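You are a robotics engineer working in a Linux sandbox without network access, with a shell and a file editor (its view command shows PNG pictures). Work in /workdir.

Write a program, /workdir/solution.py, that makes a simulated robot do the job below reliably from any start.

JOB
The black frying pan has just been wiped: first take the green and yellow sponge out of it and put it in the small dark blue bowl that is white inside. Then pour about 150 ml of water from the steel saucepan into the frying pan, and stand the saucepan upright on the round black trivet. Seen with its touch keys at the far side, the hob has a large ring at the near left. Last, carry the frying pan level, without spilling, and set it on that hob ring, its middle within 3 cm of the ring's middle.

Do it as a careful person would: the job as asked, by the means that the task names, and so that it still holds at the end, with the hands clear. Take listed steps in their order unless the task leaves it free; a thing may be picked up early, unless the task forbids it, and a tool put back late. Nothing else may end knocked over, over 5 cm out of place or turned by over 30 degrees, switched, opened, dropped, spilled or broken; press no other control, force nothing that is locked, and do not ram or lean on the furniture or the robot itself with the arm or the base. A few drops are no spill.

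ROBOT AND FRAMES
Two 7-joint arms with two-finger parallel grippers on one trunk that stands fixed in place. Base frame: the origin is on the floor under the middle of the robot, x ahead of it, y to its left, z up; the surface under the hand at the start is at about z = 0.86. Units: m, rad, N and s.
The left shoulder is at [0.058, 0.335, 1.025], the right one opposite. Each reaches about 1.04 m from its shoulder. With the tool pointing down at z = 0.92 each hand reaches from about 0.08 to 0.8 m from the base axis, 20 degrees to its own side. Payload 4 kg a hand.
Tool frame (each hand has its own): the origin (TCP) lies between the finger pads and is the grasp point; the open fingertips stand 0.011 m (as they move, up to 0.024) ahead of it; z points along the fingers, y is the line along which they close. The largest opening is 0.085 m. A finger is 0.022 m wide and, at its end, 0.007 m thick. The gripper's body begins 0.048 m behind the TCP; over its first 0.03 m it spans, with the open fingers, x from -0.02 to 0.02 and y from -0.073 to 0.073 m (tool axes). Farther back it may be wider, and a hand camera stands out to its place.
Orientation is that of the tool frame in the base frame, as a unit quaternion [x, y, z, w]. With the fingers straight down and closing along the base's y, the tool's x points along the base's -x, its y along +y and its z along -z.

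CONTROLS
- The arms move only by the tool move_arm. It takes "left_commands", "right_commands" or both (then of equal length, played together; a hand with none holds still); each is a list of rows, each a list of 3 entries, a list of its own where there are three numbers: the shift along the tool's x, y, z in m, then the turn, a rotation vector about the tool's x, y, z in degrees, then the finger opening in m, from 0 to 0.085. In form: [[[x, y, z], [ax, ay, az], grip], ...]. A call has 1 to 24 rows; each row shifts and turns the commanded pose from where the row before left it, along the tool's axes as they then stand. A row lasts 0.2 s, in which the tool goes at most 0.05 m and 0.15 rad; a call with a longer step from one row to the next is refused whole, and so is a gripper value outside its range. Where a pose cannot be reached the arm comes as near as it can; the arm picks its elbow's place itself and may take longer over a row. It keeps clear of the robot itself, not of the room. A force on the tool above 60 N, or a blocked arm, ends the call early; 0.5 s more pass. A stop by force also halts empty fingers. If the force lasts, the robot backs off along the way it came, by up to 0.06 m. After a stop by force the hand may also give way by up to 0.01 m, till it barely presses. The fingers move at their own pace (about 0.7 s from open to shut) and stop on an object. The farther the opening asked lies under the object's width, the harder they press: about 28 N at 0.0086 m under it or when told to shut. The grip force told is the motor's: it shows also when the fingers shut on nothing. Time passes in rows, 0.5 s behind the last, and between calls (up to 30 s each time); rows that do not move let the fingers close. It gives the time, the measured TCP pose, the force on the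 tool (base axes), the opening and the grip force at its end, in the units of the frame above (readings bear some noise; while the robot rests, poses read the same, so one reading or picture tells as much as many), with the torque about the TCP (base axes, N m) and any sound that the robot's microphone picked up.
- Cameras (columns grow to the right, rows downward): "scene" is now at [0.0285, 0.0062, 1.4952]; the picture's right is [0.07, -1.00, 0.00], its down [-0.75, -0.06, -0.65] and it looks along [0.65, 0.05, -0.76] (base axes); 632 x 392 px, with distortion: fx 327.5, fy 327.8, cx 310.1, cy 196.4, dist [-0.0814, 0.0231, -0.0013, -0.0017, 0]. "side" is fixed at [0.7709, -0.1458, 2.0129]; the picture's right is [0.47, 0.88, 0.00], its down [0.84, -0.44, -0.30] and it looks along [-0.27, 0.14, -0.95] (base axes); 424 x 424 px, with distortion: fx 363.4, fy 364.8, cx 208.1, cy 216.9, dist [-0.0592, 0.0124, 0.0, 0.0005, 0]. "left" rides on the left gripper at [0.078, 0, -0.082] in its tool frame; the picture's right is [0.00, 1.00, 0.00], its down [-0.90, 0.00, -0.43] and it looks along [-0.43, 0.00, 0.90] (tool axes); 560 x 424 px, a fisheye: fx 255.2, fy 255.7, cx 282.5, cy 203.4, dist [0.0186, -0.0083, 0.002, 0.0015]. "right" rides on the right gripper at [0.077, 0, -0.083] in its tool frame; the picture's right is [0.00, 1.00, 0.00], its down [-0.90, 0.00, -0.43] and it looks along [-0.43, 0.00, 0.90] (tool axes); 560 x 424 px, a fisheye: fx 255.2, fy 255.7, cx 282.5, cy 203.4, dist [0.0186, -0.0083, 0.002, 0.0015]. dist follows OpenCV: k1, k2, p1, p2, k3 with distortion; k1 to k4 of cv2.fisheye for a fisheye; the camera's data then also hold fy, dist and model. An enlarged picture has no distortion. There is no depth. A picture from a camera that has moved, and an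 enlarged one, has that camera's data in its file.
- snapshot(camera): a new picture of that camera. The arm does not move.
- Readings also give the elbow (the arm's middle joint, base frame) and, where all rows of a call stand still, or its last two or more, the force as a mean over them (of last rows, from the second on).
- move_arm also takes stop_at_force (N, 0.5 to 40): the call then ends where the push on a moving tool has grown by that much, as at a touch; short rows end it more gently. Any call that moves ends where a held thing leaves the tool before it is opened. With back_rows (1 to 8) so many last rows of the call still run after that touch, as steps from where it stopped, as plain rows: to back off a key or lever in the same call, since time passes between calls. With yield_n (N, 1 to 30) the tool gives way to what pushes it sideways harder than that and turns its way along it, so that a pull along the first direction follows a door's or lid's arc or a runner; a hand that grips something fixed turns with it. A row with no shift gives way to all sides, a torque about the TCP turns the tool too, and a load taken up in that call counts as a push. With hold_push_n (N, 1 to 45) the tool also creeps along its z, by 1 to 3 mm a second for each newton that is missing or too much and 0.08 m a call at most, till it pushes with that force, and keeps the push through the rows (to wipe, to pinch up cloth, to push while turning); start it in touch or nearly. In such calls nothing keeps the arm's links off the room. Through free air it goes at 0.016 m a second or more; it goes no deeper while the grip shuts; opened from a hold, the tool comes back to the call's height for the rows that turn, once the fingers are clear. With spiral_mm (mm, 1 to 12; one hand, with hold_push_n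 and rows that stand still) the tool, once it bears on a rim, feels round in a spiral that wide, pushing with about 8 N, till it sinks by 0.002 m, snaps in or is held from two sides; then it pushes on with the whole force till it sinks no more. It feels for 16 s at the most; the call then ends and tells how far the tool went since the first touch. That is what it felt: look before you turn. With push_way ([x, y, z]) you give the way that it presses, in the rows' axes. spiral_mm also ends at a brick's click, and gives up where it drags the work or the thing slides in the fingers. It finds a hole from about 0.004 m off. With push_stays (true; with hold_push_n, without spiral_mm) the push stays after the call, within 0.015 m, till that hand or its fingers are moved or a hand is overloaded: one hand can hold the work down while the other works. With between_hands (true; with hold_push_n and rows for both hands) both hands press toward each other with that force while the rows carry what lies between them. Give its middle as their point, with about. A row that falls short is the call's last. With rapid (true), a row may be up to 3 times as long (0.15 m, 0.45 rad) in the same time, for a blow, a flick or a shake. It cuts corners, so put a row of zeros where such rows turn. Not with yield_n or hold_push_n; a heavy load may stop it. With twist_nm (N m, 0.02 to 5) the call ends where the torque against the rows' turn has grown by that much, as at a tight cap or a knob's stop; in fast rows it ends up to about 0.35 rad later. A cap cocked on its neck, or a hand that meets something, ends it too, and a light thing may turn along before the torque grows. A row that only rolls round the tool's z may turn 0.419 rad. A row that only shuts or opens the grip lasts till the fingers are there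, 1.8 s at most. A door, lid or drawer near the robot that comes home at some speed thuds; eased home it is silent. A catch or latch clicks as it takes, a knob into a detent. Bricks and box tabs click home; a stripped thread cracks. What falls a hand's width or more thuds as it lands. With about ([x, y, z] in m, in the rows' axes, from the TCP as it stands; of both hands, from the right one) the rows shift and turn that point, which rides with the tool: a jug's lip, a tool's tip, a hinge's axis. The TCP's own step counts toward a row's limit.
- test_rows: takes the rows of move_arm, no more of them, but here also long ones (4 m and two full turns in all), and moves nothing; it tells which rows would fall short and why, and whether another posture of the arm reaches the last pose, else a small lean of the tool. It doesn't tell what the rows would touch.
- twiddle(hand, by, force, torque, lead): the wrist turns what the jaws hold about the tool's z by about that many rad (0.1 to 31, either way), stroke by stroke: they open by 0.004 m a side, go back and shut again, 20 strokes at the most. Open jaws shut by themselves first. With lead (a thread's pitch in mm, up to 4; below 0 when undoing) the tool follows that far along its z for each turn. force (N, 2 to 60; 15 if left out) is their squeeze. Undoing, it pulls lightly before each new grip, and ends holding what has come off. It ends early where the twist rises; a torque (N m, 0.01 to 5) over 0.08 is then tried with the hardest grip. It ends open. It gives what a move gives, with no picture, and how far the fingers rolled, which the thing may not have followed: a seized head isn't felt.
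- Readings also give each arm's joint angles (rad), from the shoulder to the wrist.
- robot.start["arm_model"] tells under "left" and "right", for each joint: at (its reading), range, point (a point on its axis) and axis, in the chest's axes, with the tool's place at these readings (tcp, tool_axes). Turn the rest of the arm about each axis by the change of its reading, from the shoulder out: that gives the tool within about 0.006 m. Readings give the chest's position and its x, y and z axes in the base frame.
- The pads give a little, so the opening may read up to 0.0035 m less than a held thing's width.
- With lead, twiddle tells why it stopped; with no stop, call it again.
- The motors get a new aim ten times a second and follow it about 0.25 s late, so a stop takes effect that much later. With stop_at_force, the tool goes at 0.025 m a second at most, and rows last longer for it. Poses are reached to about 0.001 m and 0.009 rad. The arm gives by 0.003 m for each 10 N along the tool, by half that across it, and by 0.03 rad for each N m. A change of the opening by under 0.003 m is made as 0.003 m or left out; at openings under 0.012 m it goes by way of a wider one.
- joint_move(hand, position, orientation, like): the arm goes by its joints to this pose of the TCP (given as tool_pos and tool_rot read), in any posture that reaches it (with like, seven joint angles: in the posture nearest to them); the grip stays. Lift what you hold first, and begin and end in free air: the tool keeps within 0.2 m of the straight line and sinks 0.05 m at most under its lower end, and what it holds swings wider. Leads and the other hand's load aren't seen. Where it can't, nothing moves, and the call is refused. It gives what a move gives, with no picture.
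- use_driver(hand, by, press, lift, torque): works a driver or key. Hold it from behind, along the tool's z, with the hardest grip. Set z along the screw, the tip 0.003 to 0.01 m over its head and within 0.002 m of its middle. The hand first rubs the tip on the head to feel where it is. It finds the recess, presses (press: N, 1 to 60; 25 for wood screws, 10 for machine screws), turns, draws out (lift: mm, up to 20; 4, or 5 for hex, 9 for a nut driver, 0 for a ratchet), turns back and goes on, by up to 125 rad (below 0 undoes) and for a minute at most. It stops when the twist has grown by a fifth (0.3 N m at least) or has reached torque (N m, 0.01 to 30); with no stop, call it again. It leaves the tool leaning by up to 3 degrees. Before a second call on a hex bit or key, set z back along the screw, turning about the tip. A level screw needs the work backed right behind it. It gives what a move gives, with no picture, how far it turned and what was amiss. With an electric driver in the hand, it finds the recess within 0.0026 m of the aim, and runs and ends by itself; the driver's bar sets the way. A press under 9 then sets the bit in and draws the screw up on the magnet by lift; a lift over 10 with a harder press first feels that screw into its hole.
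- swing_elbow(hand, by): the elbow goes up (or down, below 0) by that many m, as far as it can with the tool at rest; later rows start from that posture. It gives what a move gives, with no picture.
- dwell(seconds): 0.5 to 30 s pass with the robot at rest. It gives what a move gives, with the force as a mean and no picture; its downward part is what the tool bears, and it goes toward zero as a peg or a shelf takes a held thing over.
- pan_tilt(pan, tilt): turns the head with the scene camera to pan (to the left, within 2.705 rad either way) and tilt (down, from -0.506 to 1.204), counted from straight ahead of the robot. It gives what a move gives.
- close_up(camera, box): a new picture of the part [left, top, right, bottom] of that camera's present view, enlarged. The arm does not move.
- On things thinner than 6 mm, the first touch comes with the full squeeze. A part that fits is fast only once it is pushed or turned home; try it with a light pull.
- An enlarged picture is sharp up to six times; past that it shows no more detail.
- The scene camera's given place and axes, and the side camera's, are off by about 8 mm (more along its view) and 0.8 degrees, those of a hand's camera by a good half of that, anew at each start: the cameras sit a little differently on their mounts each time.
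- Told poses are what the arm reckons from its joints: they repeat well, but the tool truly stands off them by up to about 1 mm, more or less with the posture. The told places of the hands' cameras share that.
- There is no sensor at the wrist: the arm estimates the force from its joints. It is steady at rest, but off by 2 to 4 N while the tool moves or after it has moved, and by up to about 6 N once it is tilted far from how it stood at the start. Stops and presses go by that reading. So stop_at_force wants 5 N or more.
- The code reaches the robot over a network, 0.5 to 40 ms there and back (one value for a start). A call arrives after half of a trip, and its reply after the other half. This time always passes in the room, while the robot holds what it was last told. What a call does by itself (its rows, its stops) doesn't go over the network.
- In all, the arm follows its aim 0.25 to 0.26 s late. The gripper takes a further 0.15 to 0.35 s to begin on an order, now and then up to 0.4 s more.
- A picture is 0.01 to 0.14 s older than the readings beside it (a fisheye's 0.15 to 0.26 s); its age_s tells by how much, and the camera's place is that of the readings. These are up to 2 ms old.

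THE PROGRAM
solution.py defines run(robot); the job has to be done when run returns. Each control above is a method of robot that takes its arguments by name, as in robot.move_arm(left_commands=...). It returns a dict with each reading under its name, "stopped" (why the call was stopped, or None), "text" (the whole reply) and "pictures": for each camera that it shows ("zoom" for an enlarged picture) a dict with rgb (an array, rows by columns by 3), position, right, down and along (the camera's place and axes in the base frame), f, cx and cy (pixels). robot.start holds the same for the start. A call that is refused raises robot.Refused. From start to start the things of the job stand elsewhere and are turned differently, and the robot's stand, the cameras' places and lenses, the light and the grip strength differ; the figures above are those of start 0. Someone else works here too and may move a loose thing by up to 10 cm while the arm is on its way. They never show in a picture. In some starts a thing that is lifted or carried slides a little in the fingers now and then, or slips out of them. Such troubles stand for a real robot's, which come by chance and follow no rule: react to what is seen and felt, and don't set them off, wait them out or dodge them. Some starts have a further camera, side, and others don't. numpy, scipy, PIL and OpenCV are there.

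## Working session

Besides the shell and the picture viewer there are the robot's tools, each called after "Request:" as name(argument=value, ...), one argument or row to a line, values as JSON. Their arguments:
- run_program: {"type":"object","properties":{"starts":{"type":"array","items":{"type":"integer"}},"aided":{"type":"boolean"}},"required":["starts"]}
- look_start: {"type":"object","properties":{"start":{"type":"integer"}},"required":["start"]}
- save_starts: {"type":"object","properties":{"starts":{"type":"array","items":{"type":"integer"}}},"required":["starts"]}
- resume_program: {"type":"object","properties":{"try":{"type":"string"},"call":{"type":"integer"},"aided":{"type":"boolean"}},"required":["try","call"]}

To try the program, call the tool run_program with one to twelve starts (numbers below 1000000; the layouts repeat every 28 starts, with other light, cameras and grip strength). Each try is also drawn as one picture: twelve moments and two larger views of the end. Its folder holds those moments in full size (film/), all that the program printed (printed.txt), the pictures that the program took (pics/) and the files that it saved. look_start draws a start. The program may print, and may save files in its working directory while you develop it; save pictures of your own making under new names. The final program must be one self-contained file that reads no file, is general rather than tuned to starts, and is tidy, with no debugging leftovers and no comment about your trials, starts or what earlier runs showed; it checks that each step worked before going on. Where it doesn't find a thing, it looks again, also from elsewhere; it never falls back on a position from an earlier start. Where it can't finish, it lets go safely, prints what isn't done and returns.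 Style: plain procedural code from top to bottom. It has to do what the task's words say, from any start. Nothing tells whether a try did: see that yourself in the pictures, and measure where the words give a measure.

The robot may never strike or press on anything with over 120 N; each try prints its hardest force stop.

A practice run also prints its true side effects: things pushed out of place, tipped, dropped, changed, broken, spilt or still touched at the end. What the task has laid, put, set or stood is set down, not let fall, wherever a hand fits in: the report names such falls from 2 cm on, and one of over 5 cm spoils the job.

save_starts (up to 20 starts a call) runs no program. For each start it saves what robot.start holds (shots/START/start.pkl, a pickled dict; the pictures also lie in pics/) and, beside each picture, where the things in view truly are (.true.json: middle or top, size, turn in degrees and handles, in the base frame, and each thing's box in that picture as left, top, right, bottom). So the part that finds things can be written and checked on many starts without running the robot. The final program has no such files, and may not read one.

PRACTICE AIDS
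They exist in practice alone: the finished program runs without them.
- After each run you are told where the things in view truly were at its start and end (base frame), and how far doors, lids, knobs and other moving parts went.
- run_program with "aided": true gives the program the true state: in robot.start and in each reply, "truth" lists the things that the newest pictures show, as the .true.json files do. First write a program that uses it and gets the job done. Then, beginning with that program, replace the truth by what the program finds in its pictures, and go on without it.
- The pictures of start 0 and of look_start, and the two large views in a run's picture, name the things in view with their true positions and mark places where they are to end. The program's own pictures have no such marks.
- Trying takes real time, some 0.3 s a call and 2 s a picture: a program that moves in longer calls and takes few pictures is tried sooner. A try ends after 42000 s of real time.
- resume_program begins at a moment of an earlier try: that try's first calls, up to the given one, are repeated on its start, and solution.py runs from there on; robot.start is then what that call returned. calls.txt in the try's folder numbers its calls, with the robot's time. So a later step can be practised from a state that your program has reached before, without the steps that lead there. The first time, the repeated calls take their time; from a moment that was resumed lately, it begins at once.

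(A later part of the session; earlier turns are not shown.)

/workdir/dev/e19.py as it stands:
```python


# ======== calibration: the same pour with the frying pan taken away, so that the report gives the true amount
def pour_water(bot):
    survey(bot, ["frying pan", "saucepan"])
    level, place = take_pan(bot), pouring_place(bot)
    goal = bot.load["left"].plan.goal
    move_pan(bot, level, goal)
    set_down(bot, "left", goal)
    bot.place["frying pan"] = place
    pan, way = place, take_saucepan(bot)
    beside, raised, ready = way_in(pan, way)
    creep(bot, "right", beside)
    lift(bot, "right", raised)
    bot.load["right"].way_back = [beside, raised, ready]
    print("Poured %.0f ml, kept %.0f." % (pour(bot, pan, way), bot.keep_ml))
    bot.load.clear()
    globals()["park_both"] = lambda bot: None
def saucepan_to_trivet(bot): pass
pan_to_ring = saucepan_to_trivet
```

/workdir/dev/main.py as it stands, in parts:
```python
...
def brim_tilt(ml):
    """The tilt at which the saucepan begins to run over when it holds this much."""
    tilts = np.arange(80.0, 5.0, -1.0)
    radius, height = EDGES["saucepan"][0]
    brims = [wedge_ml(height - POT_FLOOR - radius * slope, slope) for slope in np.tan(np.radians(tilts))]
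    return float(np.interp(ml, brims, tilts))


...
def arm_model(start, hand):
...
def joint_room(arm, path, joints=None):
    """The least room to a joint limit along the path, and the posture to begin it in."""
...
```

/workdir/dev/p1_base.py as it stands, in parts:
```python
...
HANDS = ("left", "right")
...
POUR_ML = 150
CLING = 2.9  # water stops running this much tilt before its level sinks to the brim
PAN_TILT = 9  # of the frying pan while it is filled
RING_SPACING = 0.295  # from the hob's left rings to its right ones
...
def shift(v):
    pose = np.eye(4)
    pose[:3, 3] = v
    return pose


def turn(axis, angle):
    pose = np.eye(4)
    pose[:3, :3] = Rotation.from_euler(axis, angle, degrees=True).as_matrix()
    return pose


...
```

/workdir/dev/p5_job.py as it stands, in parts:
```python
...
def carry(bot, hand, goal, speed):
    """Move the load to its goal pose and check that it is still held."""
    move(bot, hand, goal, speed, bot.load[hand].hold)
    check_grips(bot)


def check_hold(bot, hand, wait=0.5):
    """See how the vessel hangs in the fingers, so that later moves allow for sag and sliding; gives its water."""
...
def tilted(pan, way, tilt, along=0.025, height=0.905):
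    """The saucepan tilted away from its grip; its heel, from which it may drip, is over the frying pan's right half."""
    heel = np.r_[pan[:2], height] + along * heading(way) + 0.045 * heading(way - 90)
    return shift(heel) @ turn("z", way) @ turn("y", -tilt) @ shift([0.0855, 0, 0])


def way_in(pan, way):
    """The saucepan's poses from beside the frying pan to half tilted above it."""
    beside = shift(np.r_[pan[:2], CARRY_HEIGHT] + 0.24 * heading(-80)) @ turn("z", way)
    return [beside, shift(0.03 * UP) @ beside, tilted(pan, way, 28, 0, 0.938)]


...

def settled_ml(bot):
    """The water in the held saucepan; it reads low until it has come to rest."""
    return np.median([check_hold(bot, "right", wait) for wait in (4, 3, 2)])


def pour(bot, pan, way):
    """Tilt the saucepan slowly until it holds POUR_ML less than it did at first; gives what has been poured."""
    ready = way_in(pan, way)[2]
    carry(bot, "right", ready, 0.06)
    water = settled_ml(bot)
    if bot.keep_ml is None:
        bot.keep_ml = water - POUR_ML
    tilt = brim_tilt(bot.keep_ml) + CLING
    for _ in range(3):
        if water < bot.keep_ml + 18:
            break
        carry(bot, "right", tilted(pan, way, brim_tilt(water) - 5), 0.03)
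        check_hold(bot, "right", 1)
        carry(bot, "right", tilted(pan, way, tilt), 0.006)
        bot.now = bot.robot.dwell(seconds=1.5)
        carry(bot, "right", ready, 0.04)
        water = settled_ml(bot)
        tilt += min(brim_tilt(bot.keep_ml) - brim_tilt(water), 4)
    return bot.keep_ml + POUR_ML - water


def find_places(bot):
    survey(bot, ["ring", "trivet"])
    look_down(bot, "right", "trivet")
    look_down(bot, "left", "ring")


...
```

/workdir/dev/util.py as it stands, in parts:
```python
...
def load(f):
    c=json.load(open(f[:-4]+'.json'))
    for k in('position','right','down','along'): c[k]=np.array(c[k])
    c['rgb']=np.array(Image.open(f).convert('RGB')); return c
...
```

```bash
cd /workdir && cat dev/p4_arm.py dev/p2_find.py; cat dev/build.sh; cat dev/e20.py
```

```text
# ---------------------------------------------------------------- planning

def arm_model(start, hand):
    model = start["arm_model"][hand]
    origin, axes = np.array(start["chest position"]), np.array(start["chest axes"])
    tool = shift(np.array(model["tcp"]) @ axes + origin)
    tool[:3, :3] = Rotation.from_matrix((np.array(model["tool_axes"]) @ axes).T).as_matrix()
    points = np.array(model["point"]) @ axes + origin
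    low, high = np.array(model["range"]).T
    return SimpleNamespace(at=np.array(model["at"]), low=low, high=high, points=points, shoulder=points[1],
                           axes=unit(np.array(model["axis"]) @ axes), tool=tool)


def forward(arm, joints):
    """The tool's pose and the Jacobian."""
    turns = Rotation.from_rotvec(arm.axes * (joints - arm.at)[:, None]).as_matrix()
    link, points, axes = np.eye(4), np.empty((7, 3)), np.empty((7, 3))
    for i in range(7):
        points[i], axes[i] = link[:3, :3] @ arm.points[i] + link[:3, 3], link[:3, :3] @ arm.axes[i]
        link[:3, :3] = link[:3, :3] @ turns[i]
        link[:3, 3] = points[i] - link[:3, :3] @ arm.points[i]
    tool = link @ arm.tool
    return tool, np.vstack([np.cross(axes, tool[:3, 3] - points).T, axes.T])


def inverse(arm, joints, pose):
    """Joint angles for the pose, with the elbow up, and their least distance from a limit (rad; -1 if none)."""
    weights = np.array([1, 1, 1, 0.3, 0.3, 0.3])
    for _ in range(40):
        tool, jacobian = forward(arm, joints)
        error = weights * np.r_[pose[:3, 3] - tool[:3, 3], Rotation.from_matrix(pose[:3, :3] @ tool[:3, :3].T).as_rotvec()]
        jacobian = weights[:, None] * jacobian
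        pseudo = jacobian.T @ np.linalg.inv(jacobian @ jacobian.T + 1e-4 * np.eye(6))
        wish = -0.5 * joints[2] * np.eye(7)[2]
        step = pseudo @ (error - jacobian @ wish) + wish
        if abs(step).max() < 0.01 and np.linalg.norm(error) < 0.001:
            return joints, min((joints - arm.low).min(), (arm.high - joints).min())
        joints = np.clip(joints + step * min(1, 0.4 / abs(step).max()), arm.low, arm.high)
    return joints, -1.0


def wrist_offset(arm, pose):
    return pose[:3, 3] - WRIST * pose[:3, 2] - arm.shoulder


def pulled_in(arm, pose):
    """The pose, drawn level toward the shoulder as far as easy reach needs."""
    offset = wrist_offset(arm, pose)
    excess = np.hypot(*offset[:2]) - np.sqrt((REACH - 0.024) ** 2 - offset[2] ** 2)
    return shift(-max(excess, 0) * heading(azimuth(offset))) @ pose


def hovering(arm, pose):
    return pulled_in(arm, shift((HOVER - pose[2, 3]) * UP) @ pose)


def between(a, b, part):
    pose = shift(a[:3, 3] + part * (b[:3, 3] - a[:3, 3]))
    swing = Rotation.from_matrix(a[:3, :3].T @ b[:3, :3]).as_rotvec()
    pose[:3, :3] = a[:3, :3] @ Rotation.from_rotvec(part * swing).as_matrix()
    return pose


def separation(a, b):
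    return np.linalg.norm(a[:3, 3] - b[:3, 3]), np.degrees(Rotation.from_matrix(a[:3, :3].T @ b[:3, :3]).magnitude())


def joint_room(arm, path, joints=None):
    """The least room to a joint limit along the path, and the posture to begin it in."""
    if max(np.linalg.norm(wrist_offset(arm, pose)) for pose in path) > REACH:
        return -1.0, None
    seeds = [np.array([0, 0.6, 0, 1.35, 0, 1.2, roll]) for roll in (-1.6, 1.6)] if joints is None else [np.array(joints)]
    first, room = max((inverse(arm, seed, path[0]) for seed in seeds), key=lambda found: found[1])
    joints = first
    for a, b in zip(path, path[1:]):
        for part in (0.5, 1.0):
            if room > 0:
                joints, here = inverse(arm, joints, between(a, b, part))
                room = min(room, here)
    return room, first


def crowding(bot, poses, names):
    """A cost that grows as the gripper, at these poses, comes near the named things."""
    posts = []
    for name in names:
        posts.append([*bot.place[name], *EDGES[name][0]])
        if name in HANDLE:
            posts += [[*bot.place[name] + r * heading(bot.facing[name]), 0.015, h + 0.008]
                      for r, h in np.linspace(*HANDLE[name], 6)]
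    posts, poses = np.array(posts), np.array(poses)
    offsets = placed(poses, GRIPPER[:, :3])[:, :, None] - posts[:, :3]
    outside = np.maximum([np.linalg.norm(offsets[..., :2], axis=-1) - posts[:, 3], offsets[..., 2] - posts[:, 4]], 0)
    gap = (np.linalg.norm(outside, axis=0) - GRIPPER[:, 3:]).min()
    return 100 * max(0, 0.025 - gap)


def choose(bot, route, choices, from_here=False):
    """Of the plans that route makes from the choices, the cheapest that leaves the joints room; or None."""
    best, best_cost = None, np.inf
    for plan, choice in sorted(((route(bot, *choice), choice) for choice in choices), key=lambda pair: pair[0].cost):
        if plan.cost >= best_cost:
            break
        joints = bot.now[plan.hand + "_joint angles"] if from_here else None
        room, plan.joints = joint_room(bot.arm[plan.hand], plan.path, joints)
        cost = plan.cost + 3 * max(0, 0.6 - room)
        if room > 0.2 and cost < best_cost:
            best, best_cost, plan.choice = plan, cost, choice
    return best


# ---------------------------------------------------------------- moving

def tool_pose(bot, hand):
    pose = shift(bot.now[hand + "_tool_pos"])
    pose[:3, :3] = Rotation.from_quat(bot.now[hand + "_tool_rot"]).as_matrix()
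    return pose


def team(bot, hand):
    """The hands that move with this one: both, if they have hold of the same thing."""
    names = [load.name for load in bot.load.values()]
    return ("right", "left") if len(set(names)) < len(names) else (hand,)


def play(bot, hand, poses, **options):
    """One call through the poses; gives why it stopped, or None."""
    hands, motions = team(bot, hand), np.array(poses) @ np.linalg.inv(bot.aim[hand])
    for each in hands:
        rows = options[each + "_commands"] = []
        for pose in motions @ bot.aim[each]:
            step = np.linalg.solve(bot.aim[each], pose)
            swing = Rotation.from_matrix(step[:3, :3]).as_rotvec(degrees=True)
            rows.append([step[:3, 3].tolist(), swing.tolist(), bot.grip[each]])
            bot.aim[each] = pose
    bot.now = bot.robot.move_arm(**options)
    distance, angle = np.max([separation(tool_pose(bot, each), bot.aim[each]) for each in hands], 0)
    stopped = bot.now["stopped"] or ("the arm fell short" if distance > 0.012 or angle > 5 else None)
    if stopped:
        bot.aim.update({each: tool_pose(bot, each) for each in hands})
    return stopped


def move(bot, hand, goal, speed=0.12, hold=np.eye(4)):
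    """Ease to the goal in a straight line; with hold (the tool's pose in a load's frame) it is the load's goal."""
    start = bot.aim[hand] @ np.linalg.inv(hold)
    distance, angle = separation(start, goal)
    rows = 7.5 * max(distance / speed, angle / min(40, 350 * speed), 0.7)
    legs = int(np.ceil(rows / 24))
    ease = np.linspace(0, 1, int(np.ceil(rows / legs)) + 1)[1:]
    for leg in range(legs):
        stopped = play(bot, hand, [between(start, goal, (leg + s * s * (3 - 2 * s)) / legs) @ hold for s in ease])
        if stopped:
            raise RuntimeError(stopped)


def feel_to(bot, hand, goal, force, hold=np.eye(4)):
    """Like move, but slowly and only until the force changes; tells whether that ended it."""
    start = bot.aim[hand] @ np.linalg.inv(hold)
    distance, angle = separation(start, goal)
    parts = np.linspace(0, 1, int(np.clip(max(distance / 0.004, angle / 2.5), 3, 24)) + 1)[1:]
    return play(bot, hand, [between(start, goal, part) @ hold for part in parts], stop_at_force=force) is not None


def set_grip(bot, hand, opening):
    bot.grip[hand] = opening
    bot.now = bot.robot.move_arm(**{hand + "_commands": [[[0, 0, 0], [0, 0, 0], opening]] * 3})


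def swing_to(bot, hand, pose, joints):
    bot.now = bot.robot.joint_move(hand=hand, position=pose[:3, 3].tolist(), like=joints.tolist(),
                                   orientation=Rotation.from_matrix(pose[:3, :3]).as_quat().tolist())
    bot.aim[hand] = tool_pose(bot, hand)
    if separation(bot.aim[hand], pose)[0] > 0.02:
        raise RuntimeError("the %s arm did not arrive" % hand)


def park(bot, hand):
    """Take the empty hand up and out to its side, out of the head camera's view."""
    pose = forward(bot.arm[hand], PARKED)[0]
    if separation(bot.aim[hand], pose)[0] > 0.02:
        if bot.aim[hand][2, 3] < HOVER - 0.01:
            move(bot, hand, hovering(bot.arm[hand], bot.aim[hand]))
        swing_to(bot, hand, pose, PARKED)


def park_both(bot):
    for hand in HANDS:
        park(bot, hand)


def picture(bot, camera):
    return bot.robot.snapshot(camera=camera)["pictures"][camera]


# ---------------------------------------------------------------- things that stand

def likeness(cam, field, name, spot):
    """How much the picture in and around a circle looks like the named thing (0 to 1)."""
    light = brightness(cam)
    radius, height = EDGES[name][0]

    def shade(points):
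        return sample(light, project(cam, spot + points))

    inside = disc(0.78 * radius, height)
    bars = np.linalg.norm(sample(field, project(cam, spot + inside)).mean(0))
    if name == "ring":  # a thin bright line
        line = np.max([shade(circle(radius + d, 0)) for d in (-0.002, 0, 0.002)], 0)
        beside = np.maximum(shade(circle(radius - 0.009, 0)), shade(circle(radius + 0.009, 0)))
        measure = np.percentile(line - beside, 60) / 0.4
    elif name == "trivet":  # parallel bars
        measure = bars / 0.5
    elif name == "bowl":  # white inside, dark outside
        measure = np.percentile(shade(inside), 70) - np.percentile(shade(circle(0.047, 0.025)), 15)
    elif name == "saucepan":  # plain grey, like the counter
        measure = min((0.8 - abs(np.median(shade(inside)) - np.median(light))) / 0.45, 1.4 - 1.6 * bars)
    else:
        measure = 1.0
    return float(np.clip(measure, 0, 1))


def round_things(cam, name, near, within, by_looks):
    """Places of the named round thing around the foot point near, as (score, foot point), the best first."""
    pixel = np.linalg.norm(near + EDGES[name][0][1] * UP - cam["position"]) / cam["f"]
    step = max(0.003, 1.3 * pixel)
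    coarse, fine = edge_field(cam, 0.6 * step / pixel), edge_field(cam, max(0.8, 0.001 / pixel))

    def match(field, spots, count):
        each = [edge_match(cam, field, spots[..., None, :] + circle(r, h, count)).mean(-1) for r, h in EDGES[name]]
        return (np.mean(each, 0) + np.min(each, 0)) / 2

    ticks = np.arange(-within, within, step)
    grid = near + np.dstack(np.meshgrid(ticks, ticks, [0]))
    scores = np.array([match(coarse, row, 40) for row in grid], np.float32)
    peaks = (scores == cv2.dilate(scores, np.ones((7, 7)))) & (np.linalg.norm(grid - near, axis=-1) < within)
    found = []
    for spot in grid[peaks][np.argsort(-scores[peaks])[:12]]:
        spot = spot + maximise(lambda d: match(fine, spot + d, 64) - 0.02 * (d[:, 2] / (2 * pixel + 0.003)) ** 2,
                               np.zeros(3), [step, step, step], 8)
        score = match(fine, spot, 96) * (likeness(cam, fine, name, spot) if by_looks else 1)
        found.append((score, np.r_[spot[:2], near[2]]))
    return sorted(found, key=lambda item: -item[0])


def handle_scores(cam, name, spot):
    """Evidence for the handle at each whole degree of azimuth: both of its sides show as edges."""
    field = edge_field(cam, 1.0)
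    radius, height = np.linspace(*HANDLE[name], 24).T
    along = heading(np.arange(360.0))[:, None]
    middle = spot + radius[:, None] * along + height[:, None] * UP
    across = unit(np.cross(along, middle - cam["position"]))
    sides = [np.max([edge_match(cam, field, middle + side * half * across) for half in (0.006, 0.009, 0.012)], 0)
             for side in (-1, 1)]
    return np.minimum(*sides).mean(1)


def sponge_colours(cam):
    red, green, blue = np.moveaxis(np.log(cv2.GaussianBlur(cam["rgb"], (3, 3), 0).astype(np.float32) + 8), -1, 0)
    return (green - red > 0.2) & (green - blue > 0.12), (green - blue > 0.5) & (red - green < 0.3)


def sponge_in(cam, near, within):
    """The middle of the sponge's top, taken to be as high as near, and the azimuth of its long side; or None."""
    ticks = np.arange(-within, within, 0.002)
    grid = near + np.dstack(np.meshgrid(ticks, ticks, [0]))
    pixels = project(cam, grid)
    for mask in sponge_colours(cam):
        plan = cv2.morphologyEx(sample(mask.astype(np.uint8), pixels), cv2.MORPH_OPEN, np.ones((3, 3)))
        _, labels, stats, _ = cv2.connectedComponentsWithStats(plan)
        for label in 1 + np.argsort(-stats[1:, cv2.CC_STAT_AREA])[:3]:
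            (x, y), sides, angle = cv2.minAreaRect(np.float32(grid[labels == label][:, :2] * 1000))
            if 55 < max(sides) < 130 and 35 < min(sides) < 90:
                return np.array([x / 1000, y / 1000, near[2]]), angle if sides[0] > sides[1] else angle + 90
    return None


cd /workdir; cat dev/p1_base.py dev/p2_find.py dev/p3_held.py dev/p4_arm.py dev/p5_job.py > dev/main.py; cat dev/main.py "$@" > solution.py


# ======== calibration: empty the saucepan onto the counter, so that the report gives the true starting volume
def _run(robot):
    bot = SimpleNamespace(robot=robot, now=robot.start, place={}, facing={}, evidence={}, load={}, keep_ml=None,
                          grip=dict.fromkeys(HANDS, 0.085), arm={hand: arm_model(robot.start, hand) for hand in HANDS})
    bot.aim = {hand: tool_pose(bot, hand) for hand in HANDS}
    SLIDE_LIMIT["saucepan"] = 0.04
    survey(bot, ["frying pan", "saucepan", "bowl", "trivet", "ring"])
    bot.place["frying pan"] = pouring_place(bot)
    take_saucepan(bot)
    s = bot.arm["right"].shoulder
    near, far = s + 0.49 * heading(0), s + 0.74 * heading(0)
    carry(bot, "right", tilted(near, 0, 0, -0.06, 0.93), 0.1)
    for tilt in (14, 21, 28):
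        carry(bot, "right", tilted(near, 0, tilt, 0, 0.94), 0.05)
        check_hold(bot, "right", 2)
    carry(bot, "right", tilted(far, 0, 108, 0, 0.975), 0.1)
    robot.dwell(seconds=2)
```

```bash
cd /workdir && python3 - <<'E'
import glob,re
V0={140:481,141:397,142:351,143:371,146:477,147:483,148:373,149:416,150:413,151:439}
for d in sorted(glob.glob('runs/027_*')+glob.glob('runs/03[1234]_*')):
    s=int(d.split('start')[1])
    if s not in V0: continue
    out=[]
    for l in open(d+'/log.txt'):
        m=re.search(r't (\d+) held saucepan score (\S+).* tilt (\S+) true.* ml (\d+)',l)
        if m and float(m[3])>10: out.append('t%s %.0f°:%+d'%(m[1],float(m[3]),int(m[4])-V0[s]))
    print(d[5:],V0[s],' | '.join(out))
E
grep -n "dwell" runs/027_start140/calls.txt | head -40; grep -n "dwell" runs/031_start140/calls.txt | tail -8
```

```text
027_start140 481 t163 28°:-33 | t168 36°:-32 | t192 28°:-175
027_start141 397 t163 28°:-26 | t168 39°:-26 | t194 28°:-174
027_start142 351 t158 28°:-4 | t164 40°:-20 | t191 28°:-150
027_start143 371 t144 28°:-2 | t150 39°:-23 | t176 29°:-153
027_start146 477 t162 29°:-40 | t168 36°:-32 | t194 28°:-194
027_start147 483 t165 29°:-40 | t170 36°:-28 | t195 28°:-187
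027_start148 373 t139 28°:-5 | t145 40°:-20 | t170 28°:-159
027_start149 416 t163 27°:-19 | t168 39°:-20 | t194 29°:-170
027_start150 413 t171 30°:-35 | t176 39°:-34 | t204 29°:-183
027_start151 439 t160 27°:-34 | t165 37°:+30 | t190 29°:-195
031_start140 481 t188 28°:-31 | t192 36°:-23 | t218 28°:-183
031_start141 397 t188 29°:-29 | t193 39°:-27 | t219 29°:-180
031_start142 351 t222 28°:-26 | t228 42°:-17 | t256 29°:-172
031_start147 483 t190 29°:-34 | t194 36°:-27 | t219 28°:-191
031_start148 373 t179 28°:-7 | t184 40°:-25 | t210 29°:-168
031_start151 439 t188 27°:-35 | t193 37°:-34 | t221 28°:-198
032_start140 481 
032_start141 397 
032_start142 351 
032_start143 371 
032_start146 477 
032_start147 483 
032_start148 373 
032_start149 416 t58 16°:-33 | t64 21°:-5 | t70 28°:-31
032_start150 413 t59 15°:-21 | t65 21°:-3 | t72 28°:-2
032_start151 439 
033_start140 481 t53 14°:-61 | t59 21°:-27 | t65 30°:+252
033_start141 397 t49 14°:-41 | t55 20°:-2 | t60 28°:-29
033_start142 351 t54 14°:-36 | t59 20°:-4 | t65 28°:-36
033_start143 371 t54 14°:-40 | t60 20°:-8 | t66 28°:-1
033_start146 477 t52 16°:-53 | t58 21°:-47 | t64 28°:-40
033_start147 483 t53 16°:-42 | t58 21°:-13 | t65 28°:-34
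033_start148 373 t49 14°:-32 | t55 20°:-8 | t60 28°:-30
033_start151 439 t51 14°:-57 | t57 20°:-16 | t63 28°:-32
034_start140 481 t194 28°:-24 | t199 28°:-28 | t203 28°:-24 | t208 35°:-21 | t232 28°:-174 | t237 29°:-174 | t240 29°:-174
034_start141 397 t191 29°:-30 | t196 29°:-3 | t199 29°:-2 | t204 38°:-27 | t230 28°:-150 | t234 28°:-149 | t238 28°:-150
034_start142 351 t194 28°:-30 | t199 28°:-6 | t202 28°:-6 | t207 40°:-18 | t235 29°:-162 | t240 29°:-161 | t243 29°:-162
034_start146 477 t191 28°:-41 | t196 28°:-37 | t199 28°:-39 | t204 36°:-29 | t228 28°:-197 | t233 28°:-196 | t237 28°:-197
034_start150 413 t194 30°:-34 | t198 30°:-35 | t202 30°:-39 | t206 39°:-33 | t233 29°:-177 | t238 29°:-175 | t241 29°:-177
034_start151 439 t256 27°:-33 | t261 27°:-33 | t264 27°:-5 | t270 37°:-27 | t296 28°:-184 | t301 28°:-185 | t304 28°:-185
42:42 92.4 s dwell
45:45 97.8 s dwell
48:48 103.1 s dwell
59:59 121.3 s dwell
62:62 128.6 s dwell
65:65 135.6 s dwell
68:68 142.8 s dwell
71:71 146.9 s dwell
74:74 151.4 s dwell
78:78 163.1 s dwell
81:81 168.0 s dwell
86:86 184.7 s dwell
88:88 192.4 s dwell
98:98 217.9 s dwell
101:101 224.6 s dwell
104:104 231.7 s dwell
117:117 253.2 s dwell
120:120 258.9 s dwell
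123:123 264.8 s dwell
126:126 270.5 s dwell
129:129 276.4 s dwell
76:76 156.1 s dwell
79:79 163.5 s dwell
82:82 171.6 s dwell
85:85 176.0 s dwell
89:89 187.6 s dwell
92:92 192.2 s dwell
97:97 209.9 s dwell
99:99 217.6 s dwell
```

```bash
cd /workdir && cp dev/p5_job.py dev/old/p5_job_034.py && python3 - <<'E'
import re
p='dev/p5_job.py'; s=open(p).read()
a=s.index('def settled_ml'); b=s.index('def find_places')
new='''def pour(bot, pan, way):
    """Tilt the saucepan slowly until it holds POUR_ML less than it did at first; gives what has been poured."""
    ready = way_in(pan, way)[2]
    carry(bot, "right", ready, 0.06)
    water, beyond = check_hold(bot, "right", 1) / RIPPLED, CLING
    for _ in range(3):
        carry(bot, "right", tilted(pan, way, brim_tilt(water) - 4), 0.03)
        water = min(water, check_hold(bot, "right", 1) / RIPPLED)
        if bot.keep_ml is None:
            bot.keep_ml = water - POUR_ML
        carry(bot, "right", tilted(pan, way, brim_tilt(bot.keep_ml) + beyond), 0.006)
        bot.now = bot.robot.dwell(seconds=1.5)
        carry(bot, "right", ready, 0.04)
        water = min(check_hold(bot, "right", 3), check_hold(bot, "right"))
        if water < bot.keep_ml + 18:
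            break
        beyond += min(brim_tilt(bot.keep_ml) - brim_tilt(water), 4)
    return bot.keep_ml + POUR_ML - water


'''
open(p,'w').write(s[:a]+new+s[b:])
p='dev/p1_base.py'; s=open(p).read()
s=s.replace('PAN_TILT = 9 ','RIPPLED = 0.93  # water that has not come to rest looks like this part of what it is\nPAN_TILT = 9 ')
open(p,'w').write(s)
E
sh dev/build.sh dev/hook.py dev/e19.py && python3 -c "import solution" && python3 - <<'E'
import sys,glob,pickle,numpy as np
sys.path.insert(0,'/workdir/dev')
from main import *
rooms=[]
for f in sorted(glob.glob('/workdir/shots/*/start.pkl')):
    st=pickle.load(open(f,'rb'))
    r=[]
    for hand,y in zip(HANDS,(0.15,-0.3)):
        arm=arm_model(st,hand)
        pose = shift([0.62, y, 1.15]) @ turn("y", -35) @ turn("x", 180)
        r.append(round(joint_room(arm,[pose])[0],2))
    rooms.append((f.split('/')[-2],r,np.round(arm.shoulder,3).tolist()))
print(len(rooms)); print(min(r[1][0] for r in rooms),min(r[1][1] for r in rooms)); print(rooms[:5])
E
```

```text
40
1.1 1.02
[('0', [np.float64(1.1), np.float64(1.02)], [0.063, -0.335, 1.025]), ('1', [np.float64(1.1), np.float64(1.02)], [0.063, -0.334, 1.025]), ('10', [np.float64(1.1), np.float64(1.02)], [0.063, -0.335, 1.025]), ('11', [np.float64(1.1), np.float64(1.02)], [0.063, -0.335, 1.025]), ('12', [np.float64(1.1), np.float64(1.02)], [0.064, -0.327, 1.025])]
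```

Request:
run_program(
  starts=[143,146,147,148,149,150],
  aided=true,
)

```text
start 143: the program ran to its end; ended at 217 s after 102 calls; force stops 0; side effects: spilled 157 ml or g; saucepan is still touched; something was spilt; picture: runs/035_start143/film.png
truly, at the start (base frame, m): sponge middle [0.546, -0.026, 0.886]; navy flowered bowl middle [0.918, -0.06, 0.89], turned -78.0 degrees; saucepan middle [0.646, -0.369, 0.909], turned -173.0 degrees; frying pan middle [0.571, 0.045, 0.903], turned 70.0 degrees; trivet top [0.266, -0.255, 0.878], turned -86.0 degrees; hob back right ring top [0.348, 0.27, 0.866], turned 90.0 degrees; trivet middle [0.266, -0.255, 0.869], turned -86.0 degrees
truly, at the end (base frame, m): sponge middle [0.928, -0.056, 0.914]; navy flowered bowl middle [0.918, -0.06, 0.89], turned -78.0 degrees; saucepan middle [0.645, 0.036, 1.055], turned 70.0 degrees; frying pan middle [0.381, 0.339, 0.903], turned 72.0 degrees; trivet top [0.266, -0.255, 0.878], turned -86.0 degrees; hob back right ring top [0.348, 0.27, 0.866], turned 90.0 degrees; hob power key middle [0.714, -0.008, 0.866], slid to -0.0 (shut 0.0, open 0.002); hob minus key middle [0.714, 0.032, 0.866], slid to -0.0 (shut 0.0, open 0.002); hob plus key middle [0.714, 0.072, 0.866], slid to -0.0 (shut 0.0, open 0.002); hob one zone key middle [0.714, 0.132, 0.866], slid to -0.0 (shut 0.0, open 0.002); hob two zone key middle [0.714, 0.172, 0.866], slid to -0.0 (shut 0.0, open 0.002); hob three zone key middle [0.714, 0.212, 0.866], slid to -0.0 (shut 0.0, open 0.002); hob four zone key middle [0.714, 0.252, 0.866], slid to -0.0 (shut 0.0, open 0.002)
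truly, parts that move: hob power key slides from 0 (shut) to 2 (open) mm: -0 at the start, -0 to -0 on the way, -0 at the end; hob minus key slides from 0 (shut) to 2 (open) mm: -0 at the start, -0 to -0 on the way, -0 at the end; hob plus key slides from 0 (shut) to 2 (open) mm: -0 at the start, -0 to -0 on the way, -0 at the end; hob one zone key slides from 0 (shut) to 2 (open) mm: -0 at the start, -0 to -0 on the way, -0 at the end; hob two zone key slides from 0 (shut) to 2 (open) mm: -0 at the start, -0 to -0 on the way, -0 at the end; hob three zone key slides from 0 (shut) to 2 (open) mm: -0 at the start, -0 to -0 on the way, -0 at the end; hob four zone key slides from 0 (shut) to 2 (open) mm: -0 at the start, -0 to -0 on the way, -0 at the end
Poured 144 ml, kept 207.
The job is done.

start 146: the program ran to its end; ended at 221 s after 102 calls; force stops 0; side effects: spilled 170 ml or g; saucepan is still touched; something was spilt; picture: runs/035_start146/film.png
truly, at the start (base frame, m): sponge middle [0.596, 0.074, 0.886]; navy flowered bowl middle [0.982, -0.171, 0.89], turned 135.0 degrees; saucepan middle [0.59, -0.303, 0.909], turned -90.0 degrees; frying pan middle [0.621, 0.145, 0.903], turned 70.0 degrees; trivet top [0.374, -0.263, 0.878], turned 78.0 degrees; hob back right ring top [0.398, 0.37, 0.866], turned 90.0 degrees; trivet middle [0.374, -0.263, 0.869], turned 78.0 degrees
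truly, at the end (base frame, m): sponge middle [0.994, -0.169, 0.914]; navy flowered bowl middle [0.982, -0.171, 0.89], turned 135.0 degrees; saucepan middle [0.566, 0.151, 1.054], turned 82.0 degrees; frying pan middle [0.428, 0.441, 0.903], turned 70.0 degrees; trivet top [0.374, -0.263, 0.878], turned 78.0 degrees; hob back right ring top [0.398, 0.37, 0.866], turned 90.0 degrees; hob minus key middle [0.764, 0.132, 0.866], slid to -0.0 (shut 0.0, open 0.002); hob power key middle [0.764, 0.092, 0.866], slid to -0.0 (shut 0.0, open 0.002); hob plus key middle [0.764, 0.172, 0.866], slid to -0.0 (shut 0.0, open 0.002); hob one zone key middle [0.764, 0.232, 0.866], slid to -0.0 (shut 0.0, open 0.002); hob two zone key middle [0.764, 0.272, 0.866], slid to -0.0 (shut 0.0, open 0.002); hob three zone key middle [0.764, 0.312, 0.866], slid to -0.0 (shut 0.0, open 0.002); hob four zone key middle [0.764, 0.352, 0.866], slid to -0.0 (shut 0.0, open 0.002)
truly, parts that move: hob power key slides from 0 (shut) to 2 (open) mm: -0 at the start, -0 to -0 on the way, -0 at the end; hob minus key slides from 0 (shut) to 2 (open) mm: -0 at the start, -0 to -0 on the way, -0 at the end; hob plus key slides from 0 (shut) to 2 (open) mm: -0 at the start, -0 to -0 on the way, -0 at the end; hob one zone key slides from 0 (shut) to 2 (open) mm: -0 at the start, -0 to -0 on the way, -0 at the end; hob two zone key slides from 0 (shut) to 2 (open) mm: -0 at the start, -0 to -0 on the way, -0 at the end; hob three zone key slides from 0 (shut) to 2 (open) mm: -0 at the start, -0 to -0 on the way, -0 at the end; hob four zone key slides from 0 (shut) to 2 (open) mm: -0 at the start, -0 to -0 on the way, -0 at the end
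Poured 160 ml, kept 309.
The job is done.

start 147: the program ran to its end; ended at 221 s after 102 calls; force stops 0; side effects: spilled 147 ml or g; saucepan is still touched; something was spilt; picture: runs/035_start147/film.png
truly, at the start (base frame, m): sponge middle [0.646, 0.024, 0.886]; navy flowered bowl middle [0.963, -0.33, 0.89], turned 71.0 degrees; saucepan middle [0.64, -0.353, 0.909], turned -90.0 degrees; frying pan middle [0.671, 0.095, 0.903], turned 70.0 degrees; trivet top [0.423, -0.274, 0.878], turned 8.0 degrees; hob back right ring top [0.448, 0.32, 0.866], turned 90.0 degrees; trivet middle [0.423, -0.274, 0.869], turned 8.0 degrees
truly, at the end (base frame, m): sponge middle [0.977, -0.331, 0.915]; navy flowered bowl middle [0.963, -0.33, 0.89], turned 71.0 degrees; saucepan middle [0.621, 0.094, 1.052], turned 75.0 degrees; frying pan middle [0.48, 0.397, 0.903], turned 75.0 degrees; trivet top [0.423, -0.274, 0.878], turned 8.0 degrees; hob back right ring top [0.448, 0.32, 0.866], turned 90.0 degrees; hob power key middle [0.814, 0.042, 0.866], slid to -0.0 (shut 0.0, open 0.002); hob minus key middle [0.814, 0.082, 0.866], slid to -0.0 (shut 0.0, open 0.002); hob plus key middle [0.814, 0.122, 0.866], slid to -0.0 (shut 0.0, open 0.002); hob one zone key middle [0.814, 0.182, 0.866], slid to -0.0 (shut 0.0, open 0.002); hob two zone key middle [0.814, 0.222, 0.866], slid to -0.0 (shut 0.0, open 0.002); hob three zone key middle [0.814, 0.262, 0.866], slid to -0.0 (shut 0.0, open 0.002); hob four zone key middle [0.814, 0.302, 0.866], slid to -0.0 (shut 0.0, open 0.002)
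truly, parts that move: hob power key slides from 0 (shut) to 2 (open) mm: -0 at the start, -0 to -0 on the way, -0 at the end; hob minus key slides from 0 (shut) to 2 (open) mm: -0 at the start, -0 to -0 on the way, -0 at the end; hob plus key slides from 0 (shut) to 2 (open) mm: -0 at the start, -0 to -0 on the way, -0 at the end; hob one zone key slides from 0 (shut) to 2 (open) mm: -0 at the start, -0 to -0 on the way, -0 at the end; hob two zone key slides from 0 (shut) to 2 (open) mm: -0 at the start, -0 to -0 on the way, -0 at the end; hob three zone key slides from 0 (shut) to 2 (open) mm: -0 at the start, -0 to -0 on the way, -0 at the end; hob four zone key slides from 0 (shut) to 2 (open) mm: -0 at the start, -0 to -0 on the way, -0 at the end
Poured 153 ml, kept 333.
The job is done.

start 148: the program ran to its end; ended at 212 s after 99 calls; force stops 0; side effects: spilled 145 ml or g; saucepan is still touched; something was spilt; picture: runs/035_start148/film.png
truly, at the start (base frame, m): sponge middle [0.546, -0.025, 0.886]; navy flowered bowl middle [0.931, -0.039, 0.89], turned -8.0 degrees; saucepan middle [0.54, -0.403, 0.909], turned -90.0 degrees; frying pan middle [0.571, 0.045, 0.903], turned 70.0 degrees; trivet top [0.265, -0.284, 0.878], turned -174.0 degrees; hob back right ring top [0.348, 0.27, 0.866], turned 90.0 degrees; trivet middle [0.265, -0.284, 0.869], turned -174.0 degrees; meat pie middle [0.398, -0.572, 0.881], turned 90.0 degrees
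truly, at the end (base frame, m): sponge middle [0.942, -0.035, 0.915]; navy flowered bowl middle [0.931, -0.039, 0.89], turned -8.0 degrees; saucepan middle [0.695, -0.043, 1.057], turned -5.0 degrees; frying pan middle [0.372, 0.34, 0.903], turned 70.0 degrees; trivet top [0.265, -0.284, 0.878], turned -174.0 degrees; hob back right ring top [0.348, 0.27, 0.866], turned 90.0 degrees; hob power key middle [0.714, -0.008, 0.866], slid to -0.0 (shut 0.0, open 0.002); hob minus key middle [0.714, 0.032, 0.866], slid to -0.0 (shut 0.0, open 0.002); hob plus key middle [0.714, 0.072, 0.866], slid to -0.0 (shut 0.0, open 0.002); hob one zone key middle [0.714, 0.132, 0.866], slid to -0.0 (shut 0.0, open 0.002); hob two zone key middle [0.714, 0.172, 0.866], slid to -0.0 (shut 0.0, open 0.002); hob three zone key middle [0.714, 0.212, 0.866], slid to -0.0 (shut 0.0, open 0.002); hob four zone key middle [0.714, 0.252, 0.866], slid to -0.0 (shut 0.0, open 0.002)
truly, parts that move: hob minus key slides from 0 (shut) to 2 (open) mm: -0 at the start, -0 to -0 on the way, -0 at the end; hob plus key slides from 0 (shut) to 2 (open) mm: -0 at the start, -0 to -0 on the way, -0 at the end; hob one zone key slides from 0 (shut) to 2 (open) mm: -0 at the start, -0 to -0 on the way, -0 at the end; hob two zone key slides from 0 (shut) to 2 (open) mm: -0 at the start, -0 to -0 on the way, -0 at the end; hob three zone key slides from 0 (shut) to 2 (open) mm: -0 at the start, -0 to -0 on the way, -0 at the end; hob four zone key slides from 0 (shut) to 2 (open) mm: -0 at the start, -0 to -0 on the way, -0 at the end; hob power key slides from 0 (shut) to 2 (open) mm: -0 at the start, -0 to -0 on the way, -0 at the end
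Poured 153 ml, kept 231.
The job is done.

start 149: the program ran to its end; ended at 222 s after 102 calls; force stops 0; side effects: spilled 151 ml or g; saucepan is still touched; something was spilt; picture: runs/035_start149/film.png
truly, at the start (base frame, m): sponge middle [0.596, 0.025, 0.886]; navy flowered bowl middle [0.915, -0.185, 0.89], turned -113.0 degrees; saucepan middle [0.59, -0.353, 0.909], turned -90.0 degrees; frying pan middle [0.621, 0.095, 0.903], turned 70.0 degrees; trivet top [0.317, -0.241, 0.878], turned 167.0 degrees; hob back right ring top [0.398, 0.32, 0.866], turned 90.0 degrees; trivet middle [0.317, -0.241, 0.869], turned 167.0 degrees; meat pie middle [0.448, -0.522, 0.881], turned 90.0 degrees
truly, at the end (base frame, m): sponge middle [0.928, -0.183, 0.915]; navy flowered bowl middle [0.915, -0.185, 0.89], turned -113.0 degrees; saucepan middle [0.605, 0.097, 1.052], turned 76.0 degrees; frying pan middle [0.422, 0.398, 0.903], turned 74.0 degrees; trivet top [0.317, -0.241, 0.878], turned 167.0 degrees; hob back right ring top [0.398, 0.32, 0.866], turned 90.0 degrees; hob minus key middle [0.764, 0.082, 0.866], slid to -0.0 (shut 0.0, open 0.002); hob power key middle [0.764, 0.042, 0.866], slid to -0.0 (shut 0.0, open 0.002); hob plus key middle [0.764, 0.122, 0.866], slid to -0.0 (shut 0.0, open 0.002); hob one zone key middle [0.764, 0.182, 0.866], slid to -0.0 (shut 0.0, open 0.002); hob two zone key middle [0.764, 0.222, 0.866], slid to -0.0 (shut 0.0, open 0.002); hob three zone key middle [0.764, 0.262, 0.866], slid to -0.0 (shut 0.0, open 0.002); hob four zone key middle [0.764, 0.302, 0.866], slid to -0.0 (shut 0.0, open 0.002)
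truly, parts that move: hob plus key slides from 0 (shut) to 2 (open) mm: -0 at the start, -0 to -0 on the way, -0 at the end; hob one zone key slides from 0 (shut) to 2 (open) mm: -0 at the start, -0 to -0 on the way, -0 at the end; hob two zone key slides from 0 (shut) to 2 (open) mm: -0 at the start, -0 to -0 on the way, -0 at the end; hob three zone key slides from 0 (shut) to 2 (open) mm: -0 at the start, -0 to -0 on the way, -0 at the end; hob four zone key slides from 0 (shut) to 2 (open) mm: -0 at the start, -0 to -0 on the way, -0 at the end; hob power key slides from 0 (shut) to 2 (open) mm: -0 at the start, -0 to -0 on the way, -0 at the end; hob minus key slides from 0 (shut) to 2 (open) mm: -0 at the start, -0 to -0 on the way, -0 at the end
Poured 150 ml, kept 265.
The job is done.

start 150: the program ran to its end; ended at 224 s after 105 calls; force stops 0; side effects: spilled 150 ml or g; saucepan is still touched; something was spilt; picture: runs/035_start150/film.png
truly, at the start (base frame, m): sponge middle [0.646, 0.025, 0.886]; navy flowered bowl middle [0.959, -0.259, 0.89], turned 19.0 degrees; saucepan middle [0.727, -0.349, 0.909], turned 83.0 degrees; frying pan middle [0.671, 0.095, 0.903], turned 70.0 degrees; trivet top [0.392, -0.259, 0.878], turned 77.0 degrees; hob back right ring top [0.448, 0.32, 0.866], turned 90.0 degrees; trivet middle [0.392, -0.259, 0.869], turned 77.0 degrees; meat pie middle [0.498, -0.522, 0.881], turned 90.0 degrees; hob plus key middle [0.814, 0.122, 0.866], slid to -0.0 (shut 0.0, open 0.002); hob minus key middle [0.814, 0.082, 0.866], slid to -0.0 (shut 0.0, open 0.002)
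truly, at the end (base frame, m): sponge middle [0.974, -0.258, 0.915]; navy flowered bowl middle [0.959, -0.259, 0.89], turned 19.0 degrees; saucepan middle [0.665, 0.02, 1.053], turned 0.0 degrees; frying pan middle [0.473, 0.393, 0.903], turned 73.0 degrees; trivet top [0.392, -0.259, 0.878], turned 77.0 degrees; hob back right ring top [0.448, 0.32, 0.866], turned 90.0 degrees; hob power key middle [0.814, 0.042, 0.866], slid to -0.0 (shut 0.0, open 0.002); hob minus key middle [0.814, 0.082, 0.866], slid to -0.0 (shut 0.0, open 0.002); hob plus key middle [0.814, 0.122, 0.866], slid to -0.0 (shut 0.0, open 0.002); hob one zone key middle [0.814, 0.182, 0.866], slid to -0.0 (shut 0.0, open 0.002); hob two zone key middle [0.814, 0.222, 0.866], slid to -0.0 (shut 0.0, open 0.002); hob three zone key middle [0.814, 0.262, 0.866], slid to -0.0 (shut 0.0, open 0.002); hob four zone key middle [0.814, 0.302, 0.866], slid to -0.0 (shut 0.0, open 0.002); trivet middle [0.392, -0.259, 0.869], turned 77.0 degrees
truly, parts that move: hob plus key slides from 0 (shut) to 2 (open) mm: -0 at the start, -0 to -0 on the way, -0 at the end; hob minus key slides from 0 (shut) to 2 (open) mm: -0 at the start, -0 to -0 on the way, -0 at the end; hob one zone key slides from 0 (shut) to 2 (open) mm: -0 at the start, -0 to -0 on the way, -0 at the end; hob two zone key slides from 0 (shut) to 2 (open) mm: -0 at the start, -0 to -0 on the way, -0 at the end; hob power key slides from 0 (shut) to 2 (open) mm: -0 at the start, -0 to -0 on the way, -0 at the end; hob three zone key slides from 0 (shut) to 2 (open) mm: -0 at the start, -0 to -0 on the way, -0 at the end; hob four zone key slides from 0 (shut) to 2 (open) mm: -0 at the start, -0 to -0 on the way, -0 at the end
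Poured 150 ml, kept 258.
The job is done.
```

```bash
cd /workdir && python3 - <<'E'
import glob,re
V0={140:481,141:397,142:351,143:371,146:477,147:483,148:373,149:416,150:413,151:439}
for d in sorted(glob.glob('runs/035_*')):
    s=int(d.split('start')[1])
    out=[]
    for l in open(d+'/log.txt'):
        m=re.search(r't (\d+) held saucepan score (\S+).* tilt (\S+) true.* ml (\d+)',l)
        if m and float(m[3])>10: out.append('t%s %.0f°:%+d'%(m[1],float(m[3]),int(m[4])-V0[s]))
    print(d[5:],V0[s],' | '.join(out))
E
for i in 10 11 12 13 14 15 16 17 18; do echo "--- e$i"; head -5 dev/e$i.py | cut -c1-170 | grep -v '^$'; done
```

```text
035_start143 371 t183 29°:-39 | t188 41°:-25 | t215 28°:-157 | t217 28°:-158
035_start146 477 t190 29°:-50 | t195 35°:-36 | t219 29°:-177 | t221 29°:-177
035_start147 483 t191 28°:-34 | t196 36°:-28 | t219 28°:-153 | t221 28°:-152
035_start148 373 t180 28°:-3 | t185 39°:-19 | t210 28°:-145 | t212 28°:-145
035_start149 416 t192 28°:-30 | t196 38°:-21 | t220 29°:-151 | t222 29°:-151
035_start150 413 t192 29°:-33 | t197 39°:-31 | t222 28°:-155 | t224 28°:-155
--- e10
# ======== experiment
import os, re
_S = int(re.findall(r"start(\d+)", os.getcwd())[-1])
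# along, heel z (None: feel), rate (0: gush), pan held
--- e11
# ======== experiment
import os, re
_S = int(re.findall(r"start(\d+)", os.getcwd())[-1])
# pan tilt (None: not gripped), pivot lift, pour rate
--- e12
# ======== dry run
def pour(bot, pan, way):
    carry(bot, "right", tilted(pan, way, 20, 0, 0.938), 0.06)
    check_hold(bot, "right", 1)
--- e13
# ======== dry run: only the frying pan
def sponge_to_bowl(bot):
    survey(bot, ["frying pan", "saucepan", "bowl"])
--- e14
# ======== dry run: every thing is 6-10 cm from where the head camera saw it
_survey = survey
def survey(bot, names):
--- e15
def run(robot):
    bot = SimpleNamespace(robot=robot, now=robot.start)
    def go(label, rows, **k):
--- e16
# ======== dry run: the sponge alone
def find_places(bot): pass
pour_water = saucepan_to_trivet = pan_to_ring = find_places
--- e17
def run(robot):
    bot = SimpleNamespace(robot=robot, now=robot.start)
    def show(label):
--- e18
def run(robot):
    r = robot.snapshot(camera="right"); n = robot.start
    print(n["time_s"], n["right_tool_pos"], n["right_width"], n["right_grasp_force"], [(t["centre"], t.get("top_z")) for t in r["truth"] if t["name"] == "sponge"])
```

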